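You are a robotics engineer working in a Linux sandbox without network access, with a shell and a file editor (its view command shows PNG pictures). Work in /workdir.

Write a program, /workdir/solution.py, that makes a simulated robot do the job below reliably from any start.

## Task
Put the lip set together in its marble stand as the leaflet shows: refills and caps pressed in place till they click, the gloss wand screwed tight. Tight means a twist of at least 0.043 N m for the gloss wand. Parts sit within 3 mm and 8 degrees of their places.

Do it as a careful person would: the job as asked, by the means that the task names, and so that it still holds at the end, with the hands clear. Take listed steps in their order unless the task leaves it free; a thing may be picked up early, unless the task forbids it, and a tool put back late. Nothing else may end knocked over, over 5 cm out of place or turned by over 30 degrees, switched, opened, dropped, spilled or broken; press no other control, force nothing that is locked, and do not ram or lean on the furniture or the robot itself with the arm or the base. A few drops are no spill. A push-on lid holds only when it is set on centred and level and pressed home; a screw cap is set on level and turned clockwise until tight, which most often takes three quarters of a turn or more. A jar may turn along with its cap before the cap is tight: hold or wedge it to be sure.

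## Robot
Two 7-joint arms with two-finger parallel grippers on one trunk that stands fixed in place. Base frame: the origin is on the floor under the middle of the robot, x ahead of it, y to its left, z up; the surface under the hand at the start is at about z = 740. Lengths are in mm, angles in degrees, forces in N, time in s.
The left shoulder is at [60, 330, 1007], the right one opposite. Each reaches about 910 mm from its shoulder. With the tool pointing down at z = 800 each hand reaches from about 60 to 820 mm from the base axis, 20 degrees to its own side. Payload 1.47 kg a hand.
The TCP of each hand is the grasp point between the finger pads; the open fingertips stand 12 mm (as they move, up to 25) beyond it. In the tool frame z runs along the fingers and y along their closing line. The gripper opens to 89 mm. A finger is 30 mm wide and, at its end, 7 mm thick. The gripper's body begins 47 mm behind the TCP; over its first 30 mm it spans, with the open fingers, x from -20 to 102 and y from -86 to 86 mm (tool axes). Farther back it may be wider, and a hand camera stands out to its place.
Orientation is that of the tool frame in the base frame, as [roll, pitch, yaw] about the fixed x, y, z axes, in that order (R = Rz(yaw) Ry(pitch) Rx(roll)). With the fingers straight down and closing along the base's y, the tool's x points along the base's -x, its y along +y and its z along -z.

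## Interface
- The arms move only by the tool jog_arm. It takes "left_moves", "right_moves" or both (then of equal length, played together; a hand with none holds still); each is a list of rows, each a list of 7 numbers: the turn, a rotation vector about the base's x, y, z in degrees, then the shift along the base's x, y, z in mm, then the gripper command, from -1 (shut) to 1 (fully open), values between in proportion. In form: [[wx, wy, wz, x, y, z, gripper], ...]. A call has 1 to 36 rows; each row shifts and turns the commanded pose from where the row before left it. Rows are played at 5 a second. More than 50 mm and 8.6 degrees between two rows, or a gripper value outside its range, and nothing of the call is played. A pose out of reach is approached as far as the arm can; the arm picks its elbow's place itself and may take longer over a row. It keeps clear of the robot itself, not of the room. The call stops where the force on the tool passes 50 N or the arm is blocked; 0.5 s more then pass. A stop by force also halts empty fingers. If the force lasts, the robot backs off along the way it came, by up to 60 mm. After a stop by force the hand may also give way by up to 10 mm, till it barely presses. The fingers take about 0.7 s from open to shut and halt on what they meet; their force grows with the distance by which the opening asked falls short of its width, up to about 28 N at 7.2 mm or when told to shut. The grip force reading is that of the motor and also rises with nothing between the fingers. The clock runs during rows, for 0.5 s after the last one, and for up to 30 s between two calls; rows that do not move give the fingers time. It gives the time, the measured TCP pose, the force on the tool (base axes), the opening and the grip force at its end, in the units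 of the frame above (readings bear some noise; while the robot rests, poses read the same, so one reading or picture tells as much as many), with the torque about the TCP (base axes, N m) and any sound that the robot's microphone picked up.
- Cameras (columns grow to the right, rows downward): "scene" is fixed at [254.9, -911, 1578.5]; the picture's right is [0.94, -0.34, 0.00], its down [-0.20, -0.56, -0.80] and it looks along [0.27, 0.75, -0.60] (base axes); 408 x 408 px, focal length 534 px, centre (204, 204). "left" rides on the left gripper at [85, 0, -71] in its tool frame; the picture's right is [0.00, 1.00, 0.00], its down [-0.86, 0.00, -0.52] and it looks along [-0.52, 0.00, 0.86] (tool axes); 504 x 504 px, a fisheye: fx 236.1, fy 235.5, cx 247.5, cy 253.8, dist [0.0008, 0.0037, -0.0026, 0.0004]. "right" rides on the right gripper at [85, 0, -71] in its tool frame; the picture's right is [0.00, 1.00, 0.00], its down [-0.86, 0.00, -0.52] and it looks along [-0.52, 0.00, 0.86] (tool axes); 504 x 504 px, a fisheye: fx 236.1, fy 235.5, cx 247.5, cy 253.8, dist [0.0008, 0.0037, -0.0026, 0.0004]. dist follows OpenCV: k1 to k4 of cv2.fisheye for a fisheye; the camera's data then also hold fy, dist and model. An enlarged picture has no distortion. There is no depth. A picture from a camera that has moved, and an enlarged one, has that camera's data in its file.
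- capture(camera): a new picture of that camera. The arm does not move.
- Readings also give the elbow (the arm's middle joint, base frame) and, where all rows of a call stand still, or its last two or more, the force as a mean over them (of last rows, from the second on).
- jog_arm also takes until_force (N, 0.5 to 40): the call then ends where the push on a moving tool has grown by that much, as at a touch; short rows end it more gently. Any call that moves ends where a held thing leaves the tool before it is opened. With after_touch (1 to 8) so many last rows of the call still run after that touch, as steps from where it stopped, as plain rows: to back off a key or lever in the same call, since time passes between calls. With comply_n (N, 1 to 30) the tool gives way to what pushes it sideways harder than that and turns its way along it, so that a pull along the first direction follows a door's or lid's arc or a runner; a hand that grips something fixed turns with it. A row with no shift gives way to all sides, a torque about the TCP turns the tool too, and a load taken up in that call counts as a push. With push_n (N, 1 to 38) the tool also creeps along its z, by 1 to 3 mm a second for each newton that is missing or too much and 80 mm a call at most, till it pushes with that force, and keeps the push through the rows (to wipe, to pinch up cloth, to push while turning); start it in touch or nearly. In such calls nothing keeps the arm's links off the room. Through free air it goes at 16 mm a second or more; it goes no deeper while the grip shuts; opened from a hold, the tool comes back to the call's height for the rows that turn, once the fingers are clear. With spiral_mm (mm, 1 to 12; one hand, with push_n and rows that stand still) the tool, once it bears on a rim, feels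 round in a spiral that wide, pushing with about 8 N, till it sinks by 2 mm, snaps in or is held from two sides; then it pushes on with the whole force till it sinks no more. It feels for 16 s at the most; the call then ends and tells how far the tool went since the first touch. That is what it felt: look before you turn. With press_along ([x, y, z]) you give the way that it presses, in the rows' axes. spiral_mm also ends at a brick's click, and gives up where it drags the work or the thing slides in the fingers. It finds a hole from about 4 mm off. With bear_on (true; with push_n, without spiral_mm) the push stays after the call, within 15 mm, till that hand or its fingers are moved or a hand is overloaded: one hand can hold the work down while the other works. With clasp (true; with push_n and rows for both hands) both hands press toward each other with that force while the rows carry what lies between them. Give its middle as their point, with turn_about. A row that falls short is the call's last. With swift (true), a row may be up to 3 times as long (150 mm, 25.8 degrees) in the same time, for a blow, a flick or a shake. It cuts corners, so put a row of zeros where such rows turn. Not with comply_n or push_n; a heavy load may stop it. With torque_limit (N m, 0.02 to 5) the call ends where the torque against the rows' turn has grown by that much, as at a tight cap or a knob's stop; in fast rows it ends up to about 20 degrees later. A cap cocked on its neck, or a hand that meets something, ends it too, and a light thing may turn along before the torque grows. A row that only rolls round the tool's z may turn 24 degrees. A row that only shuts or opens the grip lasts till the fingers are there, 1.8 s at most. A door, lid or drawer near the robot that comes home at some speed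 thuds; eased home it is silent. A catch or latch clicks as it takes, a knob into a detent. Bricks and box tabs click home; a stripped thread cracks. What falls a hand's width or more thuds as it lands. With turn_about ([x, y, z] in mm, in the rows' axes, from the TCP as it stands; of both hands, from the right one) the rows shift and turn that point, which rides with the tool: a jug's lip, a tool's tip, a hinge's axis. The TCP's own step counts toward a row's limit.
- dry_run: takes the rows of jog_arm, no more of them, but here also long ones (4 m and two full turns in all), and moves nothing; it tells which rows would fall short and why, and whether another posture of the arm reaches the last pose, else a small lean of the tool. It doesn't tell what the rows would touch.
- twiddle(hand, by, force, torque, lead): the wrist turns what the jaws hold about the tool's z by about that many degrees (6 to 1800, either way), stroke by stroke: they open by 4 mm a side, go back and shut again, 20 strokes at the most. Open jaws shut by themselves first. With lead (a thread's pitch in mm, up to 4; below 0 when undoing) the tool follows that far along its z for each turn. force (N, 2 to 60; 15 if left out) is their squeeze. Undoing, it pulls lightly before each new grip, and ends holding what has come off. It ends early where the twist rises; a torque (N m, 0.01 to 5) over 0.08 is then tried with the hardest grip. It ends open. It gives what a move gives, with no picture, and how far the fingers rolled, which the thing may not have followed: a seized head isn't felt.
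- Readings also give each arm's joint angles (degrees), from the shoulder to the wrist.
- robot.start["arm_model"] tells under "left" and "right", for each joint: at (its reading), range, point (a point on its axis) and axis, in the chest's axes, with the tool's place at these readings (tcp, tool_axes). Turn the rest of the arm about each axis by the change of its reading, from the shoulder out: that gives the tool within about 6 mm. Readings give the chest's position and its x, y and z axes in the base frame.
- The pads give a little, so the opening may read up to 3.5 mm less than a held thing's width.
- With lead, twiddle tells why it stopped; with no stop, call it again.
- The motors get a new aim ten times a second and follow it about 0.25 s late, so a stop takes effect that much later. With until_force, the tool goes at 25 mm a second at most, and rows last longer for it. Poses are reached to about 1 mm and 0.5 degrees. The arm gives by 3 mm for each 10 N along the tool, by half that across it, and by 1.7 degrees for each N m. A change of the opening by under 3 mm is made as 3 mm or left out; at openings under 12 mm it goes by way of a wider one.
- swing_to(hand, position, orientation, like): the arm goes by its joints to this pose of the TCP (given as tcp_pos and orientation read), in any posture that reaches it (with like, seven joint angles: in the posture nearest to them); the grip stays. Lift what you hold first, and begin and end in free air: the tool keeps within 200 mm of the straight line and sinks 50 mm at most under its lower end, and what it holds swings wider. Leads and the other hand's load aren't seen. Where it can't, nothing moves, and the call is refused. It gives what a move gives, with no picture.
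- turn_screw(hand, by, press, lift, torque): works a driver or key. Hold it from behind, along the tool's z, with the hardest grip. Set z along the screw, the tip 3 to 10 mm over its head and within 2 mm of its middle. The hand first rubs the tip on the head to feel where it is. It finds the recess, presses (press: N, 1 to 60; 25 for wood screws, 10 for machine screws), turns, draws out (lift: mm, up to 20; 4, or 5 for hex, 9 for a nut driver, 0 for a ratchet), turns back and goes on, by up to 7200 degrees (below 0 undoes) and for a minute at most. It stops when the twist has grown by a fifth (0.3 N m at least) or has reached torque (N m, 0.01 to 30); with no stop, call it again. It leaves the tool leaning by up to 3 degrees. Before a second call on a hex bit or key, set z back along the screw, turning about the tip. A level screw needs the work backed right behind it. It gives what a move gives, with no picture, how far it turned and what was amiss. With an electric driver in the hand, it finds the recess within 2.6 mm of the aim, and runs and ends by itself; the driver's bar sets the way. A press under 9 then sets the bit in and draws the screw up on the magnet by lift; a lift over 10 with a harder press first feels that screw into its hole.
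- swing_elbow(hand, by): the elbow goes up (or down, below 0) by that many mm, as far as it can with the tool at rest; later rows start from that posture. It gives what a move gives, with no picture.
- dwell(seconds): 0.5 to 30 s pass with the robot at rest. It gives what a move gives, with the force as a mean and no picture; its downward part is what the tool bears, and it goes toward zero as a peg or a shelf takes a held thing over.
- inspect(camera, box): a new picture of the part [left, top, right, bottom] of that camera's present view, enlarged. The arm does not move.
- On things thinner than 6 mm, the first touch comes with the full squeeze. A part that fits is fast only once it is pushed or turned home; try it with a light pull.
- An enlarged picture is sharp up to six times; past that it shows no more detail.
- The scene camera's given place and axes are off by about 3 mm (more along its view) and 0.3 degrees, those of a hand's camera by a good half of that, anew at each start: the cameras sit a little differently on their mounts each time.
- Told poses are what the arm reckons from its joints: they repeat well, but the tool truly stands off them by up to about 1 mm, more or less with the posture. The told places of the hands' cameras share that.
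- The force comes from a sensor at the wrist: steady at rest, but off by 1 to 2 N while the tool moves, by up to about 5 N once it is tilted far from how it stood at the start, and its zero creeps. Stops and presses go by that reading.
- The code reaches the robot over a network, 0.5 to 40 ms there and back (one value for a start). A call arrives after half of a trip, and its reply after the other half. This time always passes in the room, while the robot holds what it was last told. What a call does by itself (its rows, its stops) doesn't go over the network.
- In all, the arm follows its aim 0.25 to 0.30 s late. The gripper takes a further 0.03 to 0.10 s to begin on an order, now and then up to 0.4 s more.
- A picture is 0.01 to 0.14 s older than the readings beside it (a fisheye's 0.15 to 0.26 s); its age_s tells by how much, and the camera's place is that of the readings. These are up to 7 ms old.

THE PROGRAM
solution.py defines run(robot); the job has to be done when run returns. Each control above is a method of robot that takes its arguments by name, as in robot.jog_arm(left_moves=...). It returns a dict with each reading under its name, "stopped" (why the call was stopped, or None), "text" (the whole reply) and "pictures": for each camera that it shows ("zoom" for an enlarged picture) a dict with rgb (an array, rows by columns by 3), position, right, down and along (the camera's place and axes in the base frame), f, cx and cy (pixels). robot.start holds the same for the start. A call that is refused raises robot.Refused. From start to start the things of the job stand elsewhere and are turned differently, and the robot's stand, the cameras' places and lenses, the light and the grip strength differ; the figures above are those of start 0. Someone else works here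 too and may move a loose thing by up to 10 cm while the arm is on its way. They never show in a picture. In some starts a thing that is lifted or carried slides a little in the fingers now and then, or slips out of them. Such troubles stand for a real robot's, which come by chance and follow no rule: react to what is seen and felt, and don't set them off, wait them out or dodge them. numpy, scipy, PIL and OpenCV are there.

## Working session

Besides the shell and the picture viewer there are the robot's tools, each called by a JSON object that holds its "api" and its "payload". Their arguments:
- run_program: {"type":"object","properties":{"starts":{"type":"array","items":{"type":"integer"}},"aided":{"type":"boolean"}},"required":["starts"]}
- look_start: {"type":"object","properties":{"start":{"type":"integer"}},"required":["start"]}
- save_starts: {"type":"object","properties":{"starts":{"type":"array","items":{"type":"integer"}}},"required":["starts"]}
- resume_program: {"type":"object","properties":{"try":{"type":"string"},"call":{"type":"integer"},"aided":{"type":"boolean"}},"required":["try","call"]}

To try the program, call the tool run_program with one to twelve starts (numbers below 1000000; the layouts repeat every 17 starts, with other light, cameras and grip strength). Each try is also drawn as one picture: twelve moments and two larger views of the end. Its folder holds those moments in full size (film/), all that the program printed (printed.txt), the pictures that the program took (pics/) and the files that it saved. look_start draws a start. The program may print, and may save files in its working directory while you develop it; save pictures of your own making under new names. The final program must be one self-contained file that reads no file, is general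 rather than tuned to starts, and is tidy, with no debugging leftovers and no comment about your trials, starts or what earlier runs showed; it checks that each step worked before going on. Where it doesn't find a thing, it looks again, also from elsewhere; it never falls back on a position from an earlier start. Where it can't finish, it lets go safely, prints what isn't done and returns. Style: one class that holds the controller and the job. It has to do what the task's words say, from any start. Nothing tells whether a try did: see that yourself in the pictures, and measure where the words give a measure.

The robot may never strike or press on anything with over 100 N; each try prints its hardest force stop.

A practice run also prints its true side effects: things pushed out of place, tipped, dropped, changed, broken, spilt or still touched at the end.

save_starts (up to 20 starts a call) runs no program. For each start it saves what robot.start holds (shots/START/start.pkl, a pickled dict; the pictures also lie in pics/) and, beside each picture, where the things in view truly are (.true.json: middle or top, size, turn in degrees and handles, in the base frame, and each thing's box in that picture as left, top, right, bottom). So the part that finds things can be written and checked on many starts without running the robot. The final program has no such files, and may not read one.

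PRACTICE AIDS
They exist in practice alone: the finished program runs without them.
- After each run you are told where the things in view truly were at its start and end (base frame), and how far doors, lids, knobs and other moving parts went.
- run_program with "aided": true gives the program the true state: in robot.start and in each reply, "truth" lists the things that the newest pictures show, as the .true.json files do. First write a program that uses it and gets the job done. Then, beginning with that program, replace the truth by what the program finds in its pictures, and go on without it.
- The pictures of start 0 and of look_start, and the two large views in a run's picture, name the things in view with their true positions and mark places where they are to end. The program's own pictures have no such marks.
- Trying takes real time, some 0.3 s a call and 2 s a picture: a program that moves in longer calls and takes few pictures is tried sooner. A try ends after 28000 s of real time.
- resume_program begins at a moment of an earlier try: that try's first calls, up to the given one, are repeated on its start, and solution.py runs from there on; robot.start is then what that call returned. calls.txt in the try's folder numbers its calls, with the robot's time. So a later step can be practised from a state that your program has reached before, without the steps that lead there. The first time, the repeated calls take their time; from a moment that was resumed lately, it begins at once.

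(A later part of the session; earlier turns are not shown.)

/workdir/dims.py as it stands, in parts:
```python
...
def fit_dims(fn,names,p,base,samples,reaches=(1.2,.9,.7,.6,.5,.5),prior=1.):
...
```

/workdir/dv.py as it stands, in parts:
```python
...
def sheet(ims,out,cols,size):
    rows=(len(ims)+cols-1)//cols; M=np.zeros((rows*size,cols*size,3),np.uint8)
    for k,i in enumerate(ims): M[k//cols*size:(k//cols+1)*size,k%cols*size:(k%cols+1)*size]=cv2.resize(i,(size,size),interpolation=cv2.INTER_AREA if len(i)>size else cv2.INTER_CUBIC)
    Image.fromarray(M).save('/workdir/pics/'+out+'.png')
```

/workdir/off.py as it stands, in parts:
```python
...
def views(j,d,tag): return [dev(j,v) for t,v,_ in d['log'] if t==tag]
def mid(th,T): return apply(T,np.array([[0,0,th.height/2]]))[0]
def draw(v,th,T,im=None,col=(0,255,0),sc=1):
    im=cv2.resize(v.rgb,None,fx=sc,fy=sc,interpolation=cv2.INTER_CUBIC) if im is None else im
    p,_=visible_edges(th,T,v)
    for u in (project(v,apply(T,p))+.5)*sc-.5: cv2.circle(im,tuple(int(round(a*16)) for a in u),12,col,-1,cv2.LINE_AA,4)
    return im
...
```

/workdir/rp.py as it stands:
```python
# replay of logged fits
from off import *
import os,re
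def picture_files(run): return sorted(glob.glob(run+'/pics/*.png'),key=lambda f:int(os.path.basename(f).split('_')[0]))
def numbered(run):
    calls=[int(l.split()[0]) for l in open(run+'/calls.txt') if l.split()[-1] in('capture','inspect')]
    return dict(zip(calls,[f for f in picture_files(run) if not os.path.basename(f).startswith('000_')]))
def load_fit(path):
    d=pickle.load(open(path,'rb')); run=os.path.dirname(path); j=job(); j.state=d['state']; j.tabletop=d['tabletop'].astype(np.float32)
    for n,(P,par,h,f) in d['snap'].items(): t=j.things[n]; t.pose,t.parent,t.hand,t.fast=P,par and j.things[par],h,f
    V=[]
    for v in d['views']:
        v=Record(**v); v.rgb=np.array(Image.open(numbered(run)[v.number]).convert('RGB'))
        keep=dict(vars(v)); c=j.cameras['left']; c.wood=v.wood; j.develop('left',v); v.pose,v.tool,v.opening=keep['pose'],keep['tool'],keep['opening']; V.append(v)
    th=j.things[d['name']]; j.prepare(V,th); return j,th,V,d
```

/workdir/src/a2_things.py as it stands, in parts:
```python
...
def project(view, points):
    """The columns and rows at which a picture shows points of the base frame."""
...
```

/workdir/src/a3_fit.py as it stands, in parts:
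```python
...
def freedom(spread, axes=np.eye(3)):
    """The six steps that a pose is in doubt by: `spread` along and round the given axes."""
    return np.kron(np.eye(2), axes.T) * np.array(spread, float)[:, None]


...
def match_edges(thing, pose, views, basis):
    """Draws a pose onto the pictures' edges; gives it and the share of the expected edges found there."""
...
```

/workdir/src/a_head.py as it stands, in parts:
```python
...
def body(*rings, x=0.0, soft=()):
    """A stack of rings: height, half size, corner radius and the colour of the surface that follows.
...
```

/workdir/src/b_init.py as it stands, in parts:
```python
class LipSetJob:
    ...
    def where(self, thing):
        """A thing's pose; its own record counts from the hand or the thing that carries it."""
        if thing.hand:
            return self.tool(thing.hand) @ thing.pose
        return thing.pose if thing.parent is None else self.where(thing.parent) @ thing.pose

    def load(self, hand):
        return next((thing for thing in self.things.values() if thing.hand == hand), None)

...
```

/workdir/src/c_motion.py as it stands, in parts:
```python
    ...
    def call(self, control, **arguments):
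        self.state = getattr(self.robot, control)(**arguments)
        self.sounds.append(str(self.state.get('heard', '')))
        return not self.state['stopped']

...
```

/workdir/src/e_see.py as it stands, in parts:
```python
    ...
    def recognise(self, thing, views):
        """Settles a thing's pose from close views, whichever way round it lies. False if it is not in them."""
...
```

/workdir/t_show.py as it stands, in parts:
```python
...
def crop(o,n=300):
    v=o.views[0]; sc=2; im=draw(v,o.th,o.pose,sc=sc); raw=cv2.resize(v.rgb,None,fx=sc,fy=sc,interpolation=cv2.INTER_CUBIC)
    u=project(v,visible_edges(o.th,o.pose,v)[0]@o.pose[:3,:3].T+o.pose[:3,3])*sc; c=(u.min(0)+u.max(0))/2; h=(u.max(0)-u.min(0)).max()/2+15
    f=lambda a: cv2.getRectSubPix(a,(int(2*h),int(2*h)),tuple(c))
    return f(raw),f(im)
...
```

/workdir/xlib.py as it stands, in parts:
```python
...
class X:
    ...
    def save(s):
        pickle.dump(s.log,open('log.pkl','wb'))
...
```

```bash
cd /workdir; awk '/install black cap  \{/{f=1} f' runs/020_start1/log.txt | cut -c1-230 | head -70
```

```text
  405  288 install black cap  {
  405  288   locate black cap  {
  416  295      recognise black cap  True [0.96/0.84 0.87/0.71] moved [1.  2.1 0.5] -> [653.5 176.3 753. ] lean 89.9 in None err [1.5 0.3 1. ] tilt 90
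  416  295   } locate black cap  True
  416  295    plan black cap  left cost 23 pick tilt 15 hold [-20.    0.   36.9] lean 75 cpu 0.2
  416  295   take black cap  {
  423  299      refit black cap left True [0.94/0.61] moved [ 0.8 -0.5  0.1] -> [654.3 175.7 753. ] lean 90.0 in None err [ 2.3 -0.3  1. ] tilt 90
  428  302      refit black cap left True [1.00/0.94] moved [-0.3 -0.1 -0.3] -> [654.  175.7 752.8] lean 90.0 in None err [ 2.  -0.3  0.8] tilt 90
  433  306   } take black cap  True
  433  306   deliver black cap  {
  442  312      refit black cap left True [0.58/0.49 0.94/0.97] moved [ 1. -1. -4.] -> [ 436.2 -124.1  859.7] lean 0.2 in left err [ 1.2 -1.1  1.7] tilt 0
  443  314      refit black case left False [0.00/0.00 0.00/0.00] moved [0. 0. 0.] -> [466.  -97.5 768.9] lean 0.1 in stand err [-4.  -0.5 -1.1] tilt 0
  443  314     follow_up stand left {
  445  316        guesses stand  [array([311., 134., 753.]), array([310., 136., 753.]), array([363., 443., 753.])]
  446  318        recognise stand  False [0.17/0.52 0.16/0.53] moved [0. 0. 0.] -> [310.9 134.4 753. ] lean 0.0 in None err [-125.1  192.4    0. ] tilt 0
  447  320        recognise stand  False [0.09/0.50 0.12/0.49] moved [0. 0. 0.] -> [310.  135.8 753. ] lean 0.0 in None err [-126.   193.8    0. ] tilt 0
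  447  320     } follow_up stand left False
  447  320   } deliver black cap  None
  447  320   deliver black cap  {
  456  326      refit black cap left True [1.00/0.91] moved [1.  0.5 0.1] -> [653.2 177.4 766.5] lean 89.8 in left err [ 1.2 -0.6  0.5] tilt 90
  456  326     insert black cap  {
  462  332       > jog_arm {'comply_n': 2} [671.1, 176.6, 772.7] F [0.3, 0.1, 1.9] T [0.0, 0.08, 0.02] w 24.8  
  462  332     } insert black cap  True
  462  332   } deliver black cap  
  464  334    let_go black cap  None
  464  334   locate black cap  {
  475  343      recognise black cap  True [0.95/0.64 0.86/0.52] moved [0.4 0.3 0. ] -> [653.9 176.6 753. ] lean 89.9 in None err [ 0.9 -0.4  1. ] tilt 90
  475  343   } locate black cap  True
  475  343    plan black cap  left cost 23 pick tilt 15 hold [-20.    0.   36.9] lean 75 cpu 0.2
  475  343   take black cap  {
  482  347      refit black cap left True [0.97/0.82] moved [ 0.6 -0.8 -0.1] -> [654.4 175.8 752.9] lean 90.1 in None err [ 1.4 -1.2  0.9] tilt 90
  487  350      refit black cap left True [1.00/0.91] moved [ 0.1  0.2 -0.2] -> [654.6 175.9 752.8] lean 90.1 in None err [ 1.6 -1.1  0.8] tilt 90
  492  354   } take black cap  True
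  492  354   deliver black cap  {
  501  360      refit black cap left True [0.87/0.95] moved [-0.4 -2.5 -1.5] -> [ 435.8 -126.2  862.1] lean 0.4 in left err [ 0.8 -1.2  2.1] tilt 0
  502  362      refit black case left False [0.00/0.00 0.00/0.00] moved [0. 0. 0.] -> [466.  -97.5 768.9] lean 0.1 in stand err [-4.  -0.5 -1.1] tilt 0
  502  362     follow_up stand left {
  504  364        guesses stand  [array([313., 135., 753.]), array([312., 136., 753.]), array([363., 436., 753.])]
  505  366        recognise stand  False [0.18/0.67 0.19/0.59] moved [0. 0. 0.] -> [312.7 135.4 753. ] lean 0.0 in None err [-123.3  193.4    0. ] tilt 0
  506  368        recognise stand  False [0.16/0.66 0.17/0.68] moved [0. 0. 0.] -> [312.1 136.  753. ] lean 0.0 in None err [-123.9  194.     0. ] tilt 0
  506  368     } follow_up stand left False
  506  368   } deliver black cap  None
  506  368   deliver black cap  {
  515  374      refit black cap left True [1.00/0.82] moved [ 0.3  0.8 -0.5] -> [653.1 176.4 765.6] lean 89.9 in left err [ 2.1 -0.6  0.6] tilt 90
  515  374     insert black cap  {
  520  380       > jog_arm {'comply_n': 2} [668.1, 177.5, 772.4] F [-1.2, 0.5, 3.7] T [-0.05, 0.08, 0.01] w 25.2  
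  520  380     } insert black cap  True
  520  380   } deliver black cap  
  523  382    let_go black cap  None
  523  382   locate black cap  {
  534  391      recognise black cap  True [0.95/0.82 0.85/0.70] moved [ 0.1  0.8 -0.1] -> [654.  177.3 752.9] lean 90.0 in None err [ 1.  -0.7  0.9] tilt 90
  534  391   } locate black cap  True
  534  391    plan black cap  left cost 23 pick tilt 15 hold [-20.    0.   36.9] lean 75 cpu 0.2
  534  391   take black cap  {
  540  395      refit black cap left True [0.93/0.82] moved [ 0.7 -0.7  0. ] -> [654.6 176.7 752.9] lean 90.1 in None err [ 1.6 -1.3  0.9] tilt 90
  546  398      refit black cap left True [1.00/0.91] moved [-0.3 -0.  -0.2] -> [654.4 176.7 752.7] lean 90.0 in None err [ 1.4 -1.3  0.7] tilt 90
  552  403   } take black cap  True
  552  403   deliver black cap  {
  560  409      refit black cap left True [0.99/0.99] moved [ 0.  -1.5 -0.7] -> [ 435.7 -125.8  863.3] lean 0.4 in left err [ 0.7 -0.8  2.3] tilt 1
  562  411      refit black case left False [0.00/0.00 0.00/0.00] moved [0. 0. 0.] -> [466.  -97.5 768.9] lean 0.1 in stand err [-4.  -0.5 -1.1] tilt 0
  562  411     follow_up stand left {
  563  413        guesses stand  [array([314., 130., 753.]), array([313., 142., 753.]), array([371., 475., 753.])]
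  564  415        recognise stand  False [0.18/0.57 0.19/0.59] moved [0. 0. 0.] -> [314.3 129.5 753. ] lean 0.0 in None err [-121.7  187.5    0. ] tilt 0
  565  417        recognise stand  False [0.21/0.66 0.17/0.66] moved [0. 0. 0.] -> [313.5 142.  753. ] lean 0.0 in None err [-122.5  200.     0. ] tilt 0
  565  417     } follow_up stand left False
  565  417   } deliver black cap  None
  565  417   deliver black cap  {
  574  423      refit black cap left True [1.00/0.84] moved [-0.1  0.1 -0.5] -> [653.2 177.1 766.3] lean 90.0 in left err [ 2.2 -0.9  0.3] tilt 90
  574  423     insert black cap  {
  580  429       > jog_arm {'comply_n': 2} [667.4, 177.9, 772.7] F [-0.4, 0.6, 2.5] T [-0.08, 0.05, 0.03] w 24.8  
```

```bash
cd /workdir; awk '/install black cap  \{/{f=1} f' runs/020_start4/log.txt | cut -c1-230 | head -70
```

```text
  401  278 install black cap  {
  401  278   locate black cap  {
  415  285      recognise black cap  True [0.88/0.74 0.78/0.70] moved [-0.5  1.3 -1.3] -> [619.6 316.1 751.2] lean 90.1 in None err [-0.4 -0.9 -0.8] tilt 90
  415  285   } locate black cap  True
  415  285    plan black cap  left cost 26 pick tilt 30 hold [-19.6   0.   33.9] lean 60 cpu 0.2
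  415  285   take black cap  {
  421  291      refit black cap left True [0.88/0.99] moved [ 0.4 -0.4 -1.7] -> [620.  315.7 749.5] lean 88.8 in None err [-0.  -1.3 -2.5] tilt 90
  427  294      refit black cap left True [0.90/1.00] moved [-0.1  0.5  0.1] -> [619.8 316.2 749.6] lean 88.3 in None err [-0.2 -0.8 -2.4] tilt 90
  433  299   } take black cap  True
  433  299   deliver black cap  {
  440  303     > jog_arm  [480.0, 158.2, 825.3] F [-1.5, 1.5, 0.5] T [-0.19, -0.2, -0.03] w 0.0 the held thing left the tool; the commanded pose is now the  
  440  303      carry  left False
  440  303      still_held black cap  False
  440  303   } deliver black cap  None
  440  303   locate black cap  {
  452  312      recognise black cap  False [0.00/-0.96 0.00/-0.96 0.00/-0.77 0.00/-0.67] moved [0. 0. 0.] -> [470.  170.  752.5] lean 90.0 in None err [  21.  -100.     0.5] tilt 90
  458  318      guesses black cap  [array([446., 254., 752.]), array([508., 303., 752.]), array([433.,  34., 764.]), array([345.,  49., 808.])]
  467  324      recognise black cap  True [0.19/0.51 0.19/0.53 0.99/0.70 0.97/0.70] moved [ 2.  15.  -1.2] -> [448.4 268.9 751.3] lean 90.0 in None err [-0.6 -1.1 -0.7] tilt 90
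  467  324   } locate black cap  True
  467  324    plan black cap  left cost 28 pick tilt 30 hold [-19.6   0.   36.9] lean 60 cpu 0.2
  467  324   take black cap  {
  476  330      refit black cap left False [0.96/-0.21 0.92/-0.21] moved [0. 0. 0.] -> [448.4 268.9 751.3] lean 90.0 in None err [-0.6 -1.1 -0.7] tilt 90
  476  330   } take black cap  False
  476  330   locate black cap  {
  487  339      recognise black cap  True [0.81/0.35 0.93/0.45] moved [-0.1 -0.1 -0.1] -> [448.3 268.7 751.3] lean 90.0 in None err [-0.7 -1.3 -0.7] tilt 90
  487  339   } locate black cap  True
  487  339    plan black cap  right cost 26 pick tilt 30 hold [19.6 -0.  36.9] lean 60 cpu 0.2
  487  339   take black cap  {
  498  344      refit black cap right True [1.00/0.89] moved [1.1 1.8 1. ] -> [449.4 270.5 752.3] lean 90.0 in None err [0.4 0.5 0.3] tilt 90
  504  347      refit black cap right True [0.95/0.87] moved [0.1 0.2 0.2] -> [449.5 270.7 752.5] lean 89.9 in None err [0.5 0.7 0.5] tilt 90
  510  352   } take black cap  True
  510  352   deliver black cap  {
  520  358      refit black cap right False [0.98/0.00 0.98/0.00] moved [-0.1  0.   0.2] -> [340.6  44.9 864. ] lean 0.2 in right err [ 0.6 -0.1  0. ] tilt 0
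  521  360      refit black case right True [0.89/0.81] moved [-3.5 -1.4 -1.2] -> [336.5  43.5 770.3] lean 0.1 in stand err [-0.5  0.5  0.3] tilt 0
  521  360     insert black cap  {
  529  366       > jog_arm {'comply_n': 2} [328.1, 62.3, 828.2] F [0.1, -0.1, 0.9] T [-0.01, 0.03, -0.08] w 25.0 the force on the tool changed by as much as was asked; the c 
  531  367       > jog_arm {'push_n': 8, 'comply_n': 2} [328.3, 63.2, 827.3] F [-0.8, -0.9, 8.9] T [-0.28, -0.06, -0.12] w 25.0  
  534  368       > jog_arm {'push_n': 8, 'spiral_mm': 3} [328.1, 60.0, 819.1] F [0.0, -0.3, 1.6] T [-0.08, 0.05, -0.08] w 25.0 it sank and bears again, or is held from two sides; the comm {'the right tool went since the first touc
  534  368     } insert black cap  True
  534  368   } deliver black cap  
  534  368   fasten black cap  {
  534  368   } fasten black cap  True
  537  370    let_go black cap  None
  537  370   locate black cap  {
  550  383      recognise stand  True [0.72/0.87 0.65/0.87] moved [-0.3  0.4 -0.1] -> [384.6  66.6 753.4] lean 0.1 in None err [0.6 1.6 0.4] tilt 0
  550  383      recognise black cap  True [0.89/0.55 0.76/0.35] moved [1.8 0.1 0.1] -> [337.9  44.  806.2] lean 0.1 in black case err [0.9 1.  0.2] tilt 0
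  550  383   } locate black cap  True
  550  383 } install black cap  True
  550  383 install pink cap  {
  550  383   locate pink cap  {
  562  390      recognise pink cap  True [0.76/0.86 0.93/0.91] moved [-0.5  1.  -0.6] -> [496.4 337.6 751.9] lean 90.0 in None err [-0.6 -0.4 -0.1] tilt 90
  562  390   } locate pink cap  True
  562  390    plan pink cap  left cost 23 pick tilt 30 hold [19.6 -0.  36.9] lean 60 cpu 0.3
  562  390   take pink cap  {
  572  396      refit pink cap left True [1.00/0.90] moved [ 0.  -0.2  0.3] -> [496.4 337.4 752.2] lean 89.7 in None err [-0.6 -0.6  0.2] tilt 90
  578  399      refit pink cap left True [1.00/1.00] moved [-0.1  0.2 -0.4] -> [496.3 337.6 751.9] lean 89.4 in None err [-0.7 -0.4 -0.1] tilt 90
  584  404   } take pink cap  True
  584  404   deliver pink cap  {
  593  410      refit pink cap left False [0.93/0.00 0.93/0.00] moved [ 0.3  0.1 -0.2] -> [385.7  65.7 869. ] lean 0.4 in left err [ 0.7 -0.3 -0. ] tilt 1
  595  412      refit pink case left False [0.00/0.00 0.00/0.00] moved [0. 0. 0.] -> [385.6  66.  770.4] lean 0.3 in stand err [1.6 1.  0.4] tilt 0
  595  412     follow_up stand left {
  596  414        guesses stand  [array([386.,  64., 753.]), array([424.,  83., 753.])]
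  598  416        recognise stand  True [0.82/1.00 0.78/1.00] moved [2.8 3.4 0. ] -> [388.8  67.5 753. ] lean 0.1 in None err [4.8 2.5 0. ] tilt 0
  598  416     } follow_up stand left True
  601  422      refit pink cap left False [0.93/0.00 0.93/0.00] moved [-0.1 -0.3  0.2] -> [389.7  67.  868.8] lean 0.1 in left err [ 0.7 -0.  -0.2] tilt 1
  603  424      refit pink case left False [0.00/0.00 0.00/0.00] moved [0. 0. 0.] -> [389.8  67.  769.9] lean 0.1 in stand err [ 5.8  2.  -0.1] tilt 0
  603  424     follow_up stand left {
  604  426        guesses stand  [array([390.,  66., 753.]), array([386.,  65., 753.])]
  605  428        recognise stand  True [0.75/1.00 0.95/1.00] moved [ 0.5  1.8 -0.3] -> [390.6  68.3 752.7] lean 0.1 in None err [ 6.6  3.3 -0.3] tilt 0
  605  428     } follow_up stand left True
```

```bash
cd /workdir; cat > sh.py <<'EOF'
import sys,glob,numpy as np
from PIL import Image,ImageDraw
# usage: sh.py run:call[,call..] ...   tiles the overlays of those fits
tiles=[]
for a in sys.argv[1:]:
    run,calls=a.split(':')
    for c in calls.split(','):
        fs=sorted(glob.glob(f'/workdir/runs/{run}/fit_{int(c):04d}_*.jpg'))
        if not fs:
            from rp import numbered
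            fs=[numbered('/workdir/runs/'+run)[int(c)]]
        for f in fs:
            im=Image.open(f).convert('RGB'); n=round(im.width/im.height)
            for i in range(n):
                t=im.crop((i*im.height,0,(i+1)*im.height,im.height)).resize((380,380),Image.LANCZOS); ImageDraw.Draw(t).text((3,3),run+' '+c,fill=(0,0,255)); tiles.append(t)
W=min(4,len(tiles)); H=-(-len(tiles)//W); S=Image.new('RGB',(380*W,380*H))
for i,t in enumerate(tiles): S.paste(t,(380*(i%W),380*(i//W)))
S.save('/workdir/pics/m1.png')
EOF
python sh.py 020_start1:312,314,316 020_start4:330,358,360,410,412,414,416 020_start4:294
```

```text
(no output)
```

```bash
cd /workdir; awk '/install plum refill  \{/{f=1} f' runs/020_start3/log.txt | cut -c1-230 | head -40
```

```text
  326  227 install plum refill  {
  326  227   locate plum refill  {
  341  238      recognise holder  True [0.78/0.89 0.52/0.76] moved [ 0.1 -0.2  0. ] -> [ 507.9 -256.4  771. ] lean 0.2 in None err [-2.1 -1.4  0. ] tilt 0
  341  238      recognise plum refill  True [0.98/0.58 0.47/-0.12] moved [ 0.  -0.2  0.4] -> [ 539.7 -215.4  778. ] lean 0.2 in holder err [-1.3 -1.4 -0. ] tilt 0
  341  238   } locate plum refill  True
  341  238    plan plum refill  right cost 18 pick tilt 0 hold [-0.  -0.  64.5] lean 0 cpu 0.8
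  341  238   take plum refill  {
  346  242      refit plum refill right True [0.96/0.67] moved [-0.1 -0.8 -0.1] -> [ 539.6 -216.2  777.9] lean 0.2 in holder err [-1.4 -2.2 -0.1] tilt 0
  350  245      refit plum refill right True [1.00/0.78] moved [ 0.3 -0.4 -0.1] -> [ 539.9 -216.6  777.8] lean 0.2 in holder err [-1.1 -2.6 -0.2] tilt 0
  356  250   } take plum refill  True
  356  250   deliver plum refill  {
  364  256      refit plum refill right True [0.95/0.66] moved [-1.1  0.2  0.5] -> [633.2  77.5 870.7] lean 0.3 in right err [-1.8 -2.5 -0.3] tilt 0
  366  258      refit pink case right True [0.93/0.68] moved [-2.3 -1.2 -0.1] -> [634.6  44.6 769.7] lean 0.1 in stand err [-1.4 -1.4 -0.3] tilt 0
  366  258     insert plum refill  {
  374  264       > jog_arm {'comply_n': 2} [636.5, 44.7, 854.6] F [0.1, -0.4, 0.9] T [0.02, 0.09, 0.0] w 14.0 the force on the tool changed by as much as was asked; the c 
  376  265       > jog_arm {'push_n': 8, 'comply_n': 2} [637.0, 45.5, 854.3] F [-1.5, -1.4, 7.4] T [-0.02, 0.13, 0.0] w 14.0  
  381  266       > jog_arm {'push_n': 8, 'spiral_mm': 3} [635.0, 44.0, 821.3] F [0.2, -0.2, 0.4] T [0.04, 0.05, 0.01] w 14.0 it sank and bears again, or is held from two sides; the comm {'the right tool went since the first touch'
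  381  266     } insert plum refill  True
  381  266   } deliver plum refill  
  381  266   fasten plum refill  {
  384  267     > jog_arm {'push_n': 10, 'comply_n': 2} [635.4, 44.9, 820.7] F [-1.2, -1.3, 9.4] T [0.03, 0.07, 0.0] w 14.0  
  386  268     > jog_arm {'push_n': 14, 'comply_n': 2} [635.3, 44.9, 820.6] F [-2.0, -1.8, 13.7] T [-0.01, 0.12, 0.0] w 14.0  
  388  269     > jog_arm {'push_n': 17, 'comply_n': 2} [634.7, 44.2, 819.9] F [-2.3, -2.0, 17.2] T [0.0, 0.19, 0.01] w 14.0  {'heard': 'snap'}
  388  269   } fasten plum refill  True
  391  271    let_go plum refill  None
  391  271   locate plum refill  {
  406  283      recognise stand  True [0.83/0.96 0.66/0.96] moved [-1.8 -0.8 -0.2] -> [635.1  45.6 752.5] lean 0.2 in None err [-0.9 -1.4 -0.5] tilt 0
  406  283      recognise plum refill  True [0.94/0.67 0.58/0.35] moved [2.9 2.3 0.5] -> [635.8  46.1 789.8] lean 0.1 in None err [-1.2 -0.9 -0.2] tilt 0
  406  283   } locate plum refill  True
  406  283    plan plum refill  left cost 14 pick tilt 0 hold [-0.  -0.  64.5] lean 0 cpu 0.8
  406  283   take plum refill  {
  416  288      refit plum refill left True [0.95/0.67] moved [2.5 1.  0.5] -> [638.3  47.1 790.3] lean 0.0 in None err [1.3 0.1 0.3] tilt 0
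  419  291      refit plum refill left True [0.97/0.74] moved [-0.2 -0.   0.3] -> [638.1  47.1 790.6] lean 0.1 in None err [1.1 0.1 0.6] tilt 0
  424  294   } take plum refill  True
  424  294   deliver plum refill  {
  430  300      refit plum refill left False [0.36/-0.07 0.55/-0.08] moved [ 0.1 -0.1 -0. ] -> [621.2  49.7 871. ] lean 0.2 in left err [ 0.2 -0.3 -0. ] tilt 1
  431  302      refit pink case left False [0.29/-0.61 0.02/0.80] moved [0. 0. 0.] -> [632.8  43.8 769.5] lean 0.1 in stand err [-52.2  16.8  -0.5] tilt 0
  431  302     follow_up stand left {
  432  304        guesses stand  [array([639.,  45., 753.]), array([639.,  46., 753.])]
  434  306        recognise stand  True [0.69/0.88 0.76/0.88] moved [-1.   1.7  0.5] -> [637.9  47.1 753.5] lean 0.2 in None err [1.9 0.1 0.5] tilt 0
```

View /workdir/pics/m1.png

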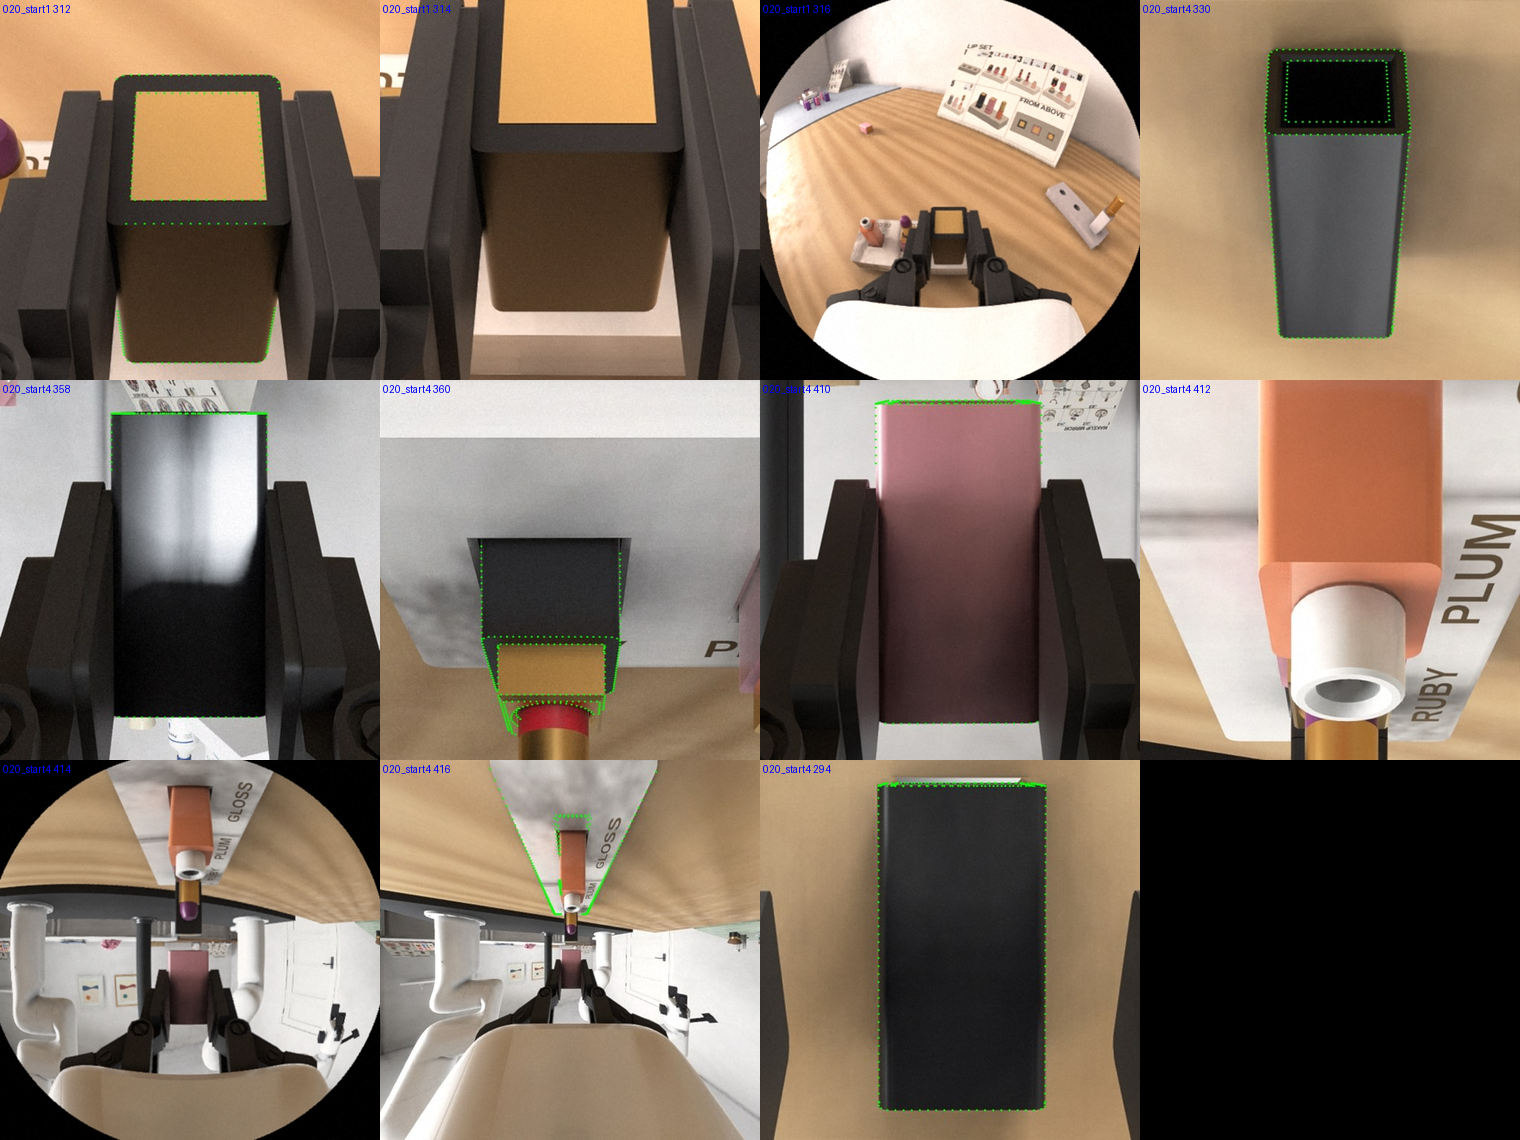

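```bash
cd /workdir; cat dims.py; cat t_dims2.py; python - <<'EOF'
import json,glob
d=json.load(open('/workdir/shots/7/pics/000_scene.true.json'))
d=d if isinstance(d,list) else d.get('things',d)
for t in d: print({k:v for k,v in t.items() if k in('name','size','foot_top_z','tilt')})
EOF
grep -h "recognise stand" runs/020_start*/log.txt | awk '{print $1,$5,$6,$7}' | tr '\n' '|' | cut -c1-2500
```

```text
# offline: fit shape parameters over many (views, pose) samples, with each sample's pose free within its prior
from off import *
def make(fn,p,base):
    th=Record(**vars(base)); th.solids,th.holes=fn(*p); return th
def measure(th,T,v,reach):
    eye=apply(inv(T),v.pose[None,:3,3])[0]; P,Dn=edge_lines(th,eye); Q,_=visible_edges(th,T,v)
    keys={tuple(q) for q in Q}; m=np.array([tuple(p) in keys for p in P])
    u=project(v,apply(T,P)); n=unit(project(v,apply(T,P+.1*Dn))-u)[:,::-1]*(1,-1)
    zoom=v.focal[0]/np.linalg.norm(P-eye,axis=1); off=np.linspace(-reach,reach,61)
    pl=u[:,None]+(n*zoom[:,None])[:,None]*off[:,None]
    c=np.linalg.norm(sum(sample(im,pl)*n[:,a,None,None] for a,im in enumerate(v.slopes)),axis=2)
    pk=(c>np.roll(c,1,1))&(c>=np.roll(c,-1,1))&(c>.008); pk[:,[0,-1]]=False
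    st=pk*c/(c+.02); k=(st*np.exp(-(off/reach)**2)).argmax(1)
    return eye,P,u,n/zoom[:,None],off[k],st[np.arange(len(k)),k]*m,m
def fit_dims(fn,names,p,base,samples,reaches=(1.2,.9,.7,.6,.5,.5),prior=1.):
    p=np.array(p,float); n=len(p)
    for reach in reaches:
        th=make(fn,p,base); H=np.eye(n)/prior**2; g=np.zeros(n); keep=[]; sup=[]
        alts=[]
        for i in range(n):
            alts.append([(d,make(fn,p+d*np.eye(n)[i],base)) for d in (.004,-.004)])
        for S in samples:
            basis=np.kron(np.eye(2),S.axes.T)*np.array(S.spread)[:,None]; piv=np.array([0,0,th.height/2]); A=[];B=[];r=[];w=[];M=[]
            for v in S.views:
                eye,P,u,nn,f,ww,m=measure(th,S.pose,v,reach); J=[]
                for al in alts:
                    for d,t2 in al:
                        P2,_=edge_lines(t2,eye)
                        if len(P2)==len(P): J.append(((project(v,apply(S.pose,P2))-u)*nn).sum(1)/d); break
                    else: J.append(0*f)
                A.append(np.transpose(J)); B.append((((project(v,apply(nudged(S.pose,.01*basis,piv),P))-u)*nn).sum(2)/.01).T); r.append(f); w.append(ww); M.append(m)
            A,B,r,w,M=map(np.concatenate,(A,B,r,w,M)); gone=getattr(S,'gone',np.zeros(6))
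            W=w/(1+(r/(reach/3))**2)/.4**2; Hb=np.linalg.inv(B.T*W@B+np.eye(6)); C=A.T*W@B; gb=B.T@(W*r)-gone
            H+=A.T*W@A-C@Hb@C.T; g+=A.T@(W*r)-C@Hb@gb; keep.append((S,Hb,C,gb,basis,piv,gone)); sup.append(np.mean(((w>0)&(abs(r)<.2))[M]))
        d=np.linalg.solve(H,g); p+=d
        for S,Hb,C,gb,basis,piv,gone in keep:
            st=Hb@(gb-C.T@d); S.pose=nudged(S.pose,st@basis,piv); S.gone=gone+st
    print('support %.2f'%np.mean(sup),' '.join('%s=%.2f(%.2f)'%a for a in zip(names.split(),p,np.sqrt(np.diag(np.linalg.inv(H))))))
    return p,make(fn,p,base)
from dims import *
from rp import load_fit
L=[]
for f in sorted(glob.glob('runs/019_start7/fit_*refill.pkl')):
    n=int(f.split('fit_')[1][:4])
    if n>270 and n not in(361,380): continue
    j,th,V,d=load_fit(f); P=j.where(th)
    if n in(361,380): j.recognise(th,V); P=j.where(th)
    elif th.hand: P=P@shift(z=-1.2)
    else: P=j.where(th.parent)@shift(*(STOCK[th.name] if th.parent.kind=='holder' else (0,0,8)))
    for v in V:
        del v.evidence
        T,q=match_edges(th,P,[v],freedom((1,1,.3,.2,.2,.01))) if n not in(361,380) else match_edges(th,P,[v],freedom((1,1,1,.2,.2,1)))
        print(n,round(q,2),end='; ')
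        if q>.6: L.append(Record(views=[v],pose=T,axes=np.eye(3),spread=(1,1,.7,.3,.3,.3),th=th,n=n))
c='x'
def refill(r,z1,z2,b,z3,t): return [body((0,r,r,c),(z1,r,r,c),(z2,r,r,c),(z2,b,b,c),(60,b,b,c),(z3,t,t,c),(67.6,1,1,c),soft=[4,6])],[]
p,th=fit_dims(refill,'r z1 z2 b z3 t',(7,38.5,55,6,66.3,4.3),L[0].th,L,reaches=(1.5,1.2,1,.9,.7,.6,.5,.5))
ims=[]
for o in [L[k] for k in(0,4,6,7,8,-3,-2,-1)]:
    v=o.views[0]; im=draw(v,th,o.pose,sc=2); u=project(v,mid(th,o.pose))*2; ims.append(cv2.getRectSubPix(im,(520,520),tuple(u)))
sheet(ims,'m1',4,480)
{'name': 'marble lipstick stand', 'size': [170.0, 72.0, 26.0], 'tilt': 0, 'foot_top_z': [740.0, 766.0]}
{'name': 'lipstick case', 'size': [25.0, 25.0, 44.0], 'tilt': 0, 'foot_top_z': [740.0, 784.0]}
{'name': 'lipstick case', 'size': [25.0, 25.0, 44.0], 'tilt': 0, 'foot_top_z': [740.0, 784.0]}
{'name': 'lip gloss tube', 'size': [18.0, 18.0, 65.0], 'tilt': 0, 'foot_top_z': [740.0, 805.0]}
{'name': 'lipstick refill', 'size': [14.0, 14.0, 68.0], 'tilt': 0, 'foot_top_z': [744.0, 811.0]}
{'name': 'square lipstick cap', 'size': [25.0, 25.0, 48.0], 'tilt': 90, 'foot_top_z': [740.0, 765.0]}
{'name': 'lipstick refill', 'size': [14.0, 14.0, 68.0], 'tilt': 0, 'foot_top_z': [744.0, 811.0]}
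{'name': 'square lipstick cap', 'size': [25.0, 25.0, 48.0], 'tilt': 90, 'foot_top_z': [740.0, 765.0]}
{'name': 'gloss wand', 'size': [19.0, 19.0, 81.0], 'tilt': 0, 'foot_top_z': [759.0, 840.0]}
{'name': 'refill holder', 'size': [150.0, 56.0, 62.0], 'tilt': 0, 'foot_top_z': [740.0, 802.0]}
46 True [0.79/0.85 0.62/0.85]|113 True [0.68/0.52 0.59/0.52]|177 True [0.76/0.68 0.63/0.68]|256 True [0.70/0.74 0.62/0.74]|330 True [0.79/0.93 0.70/0.93]|405 True [0.81/0.95 0.71/0.95]|446 False [0.17/0.52 0.16/0.53]|447 False [0.09/0.50 0.12/0.49]|505 False [0.18/0.67 0.19/0.59]|506 False [0.16/0.66 0.17/0.68]|564 False [0.18/0.57 0.19/0.59]|565 False [0.21/0.66 0.17/0.66]|623 False [0.19/0.63 0.18/0.66]|624 False [0.23/0.55 0.25/0.54]|742 False [0.13/0.58 0.18/0.57]|743 False [0.17/0.71 0.21/0.68]|802 False [0.16/0.62 0.21/0.63]|804 False [0.23/0.64 0.25/0.66]|863 False [0.18/0.70 0.19/0.66]|864 False [0.12/0.86 0.08/0.83]|930 False [0.19/0.64 0.19/0.63]|932 False [0.13/0.58 0.16/0.58]|1007 False [0.14/0.53 0.14/0.57]|1008 False [0.16/0.53 0.17/0.60]|1067 False [0.23/0.63 0.15/0.58]|1068 False [0.14/0.64 0.15/0.63]|45 True [0.76/0.90 0.62/0.90]|107 True [0.71/0.87 0.63/0.87]|190 True [0.80/0.94 0.67/0.94]|250 True [0.76/0.94 0.70/0.94]|320 True [0.78/0.94 0.71/0.94]|395 True [0.77/0.94 0.70/0.95]|518 False [0.43/1.00 0.51/1.00]|736 True [0.45/0.99 0.60/0.99]|744 False [0.51/1.00 0.48/1.00]|808 False [0.54/1.00 0.51/0.98]|869 False [0.42/1.00 0.36/1.00]|933 False [0.46/1.00 0.40/0.94]|997 False [0.42/1.00 0.41/0.99]|1061 True [0.54/1.00 0.59/0.99]|1068 True [0.46/0.99 0.65/0.99]|1076 False [0.38/1.00 0.35/1.00]|1140 False [0.42/1.00 0.49/1.00]|47 True [0.81/0.90 0.65/0.90]|121 True [0.73/0.94 0.60/0.94]|186 True [0.78/0.97 0.66/0.98]|249 True [0.82/0.97 0.75/0.97]|326 True [0.72/0.94 0.66/0.94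]|406 True [0.83/0.96 0.66/0.96]|434 True [0.69/0.88 0.76/0.88]|441 True [0.77/0.90 0.69/0.90]|449 True [0.52/0.92 0.78/0.93]|457 True [0.70/0.90 0.76/0.90]|465 True [0.70/0.90 0.76/0.90]|505 True [0.78/0.97 0.70/0.97]|552 True [0.77/0.98 0.71/0.98]|641 True [0.77/0.96 0.69/0.96]|686 True [0.80/0.98 0.71/0.98]|774 True [0.77/0.98 0.69/0.98]|820 True [0.75/0.99 0.69/0.99]|909 True [0.77/0.97 0.69/0.98]|46 True [0.79/0.87 0.64/0.87]|107 True [0.77/0.87 0.68/0.87]|179 True [0.80/0.89 0.69/0.89]|242 True [0.79/0.93 0.71/0.93]|319 True [0.84/0.92 0.72/0.92]|401 True [0.86/0.97 0.77/0.97]|550 True [0.72/0.87 0.65/0.87]|598 True [0.82/1.00 0.78/1.00]|605 True [0.75/1.00 0.95/1.00]|613 True [0.79/1.00 0.74/1.00]|621 True [0.75/1.00 0.67/0.98]|629 True [0.81/1.00 0.72/1.00]|691 True [0.81/0.99 0.69/0.95]|699 True [0.72/0.98 0.68/0.98]|707 True [0.85/0.97 0.73/1.00]|715 True [0.87/1.00 0.77/1.00]|722 True [0.87/1.00 0.77/1.00]|785 True [0.84/1.00 0.94/0.93]|793 True [0.72/1.00
```

```bash
cd /workdir; cat > t_dims3.py <<'EOF'
from dims import *
from rp import load_fit
L=[]
for f in sorted(glob.glob('runs/020_start*/fit_*cap.pkl')):
    d=pickle.load(open(f,'rb'))
    if d['op']!='recognise' or len(L)>22: continue
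    n=int(f.split('fit_')[1][:4])
    if n>420: continue
    j,th,V,d=load_fit(f)
    if not j.recognise(th,V): continue
    P=j.where(th)
    for v in V:
        del v.evidence
        T,q=match_edges(th,P,[v],freedom((1,1,1,.2,.2,1)))
        print(n,round(q,2),end='; ')
        if q>.6: L.append(Record(views=[v],pose=T,axes=np.eye(3),spread=(1,1,1,.3,.3,1),th=th,n=n))
c='x'
def cap(h,r,g,t,b,b2): return [body((0,12.5,r,c),(h,12.5,r,c),(h,g,0,c),(h+t,g,0,c))],[body((0,b,0,'hole'),(1,b2,0,'hole'),(45,b2,0,'hole'),soft=[2])]
p,th=fit_dims(cap,'h r g t b b2',(47.6,2,9,.6,10.8,10),L[0].th,L,reaches=(.8,.7,.6,.5,.5,.4,.4))
ims=[]
for o in L[:12]:
    v=o.views[0]; im=draw(v,th,o.pose,sc=2); u=project(v,mid(th,o.pose))*2; ims.append(cv2.getRectSubPix(im,(520,520),tuple(u)))
sheet(ims,'m1',4,400)
EOF
(ulimit -v 3500000; python t_dims3.py)
```

```text
295 0.94; 295 0.97; 343 0.95; 343 0.93; 391 0.97; 391 0.93; 281 0.89; 281 0.93; 330 0.91; 330 0.98; 393 0.89; 393 0.96; 285 0.91; 285 0.88; 324 0.99; 324 0.98; 339 0.89; 339 0.96; 383 0.97; 383 0.83; 390 0.87; 390 0.99; 280 0.89; 280 0.84; support 0.89 h=48.17(0.05) r=2.36(0.10) g=9.11(0.02) t=0.26(0.03) b=10.72(0.03) b2=9.95(0.03)
```

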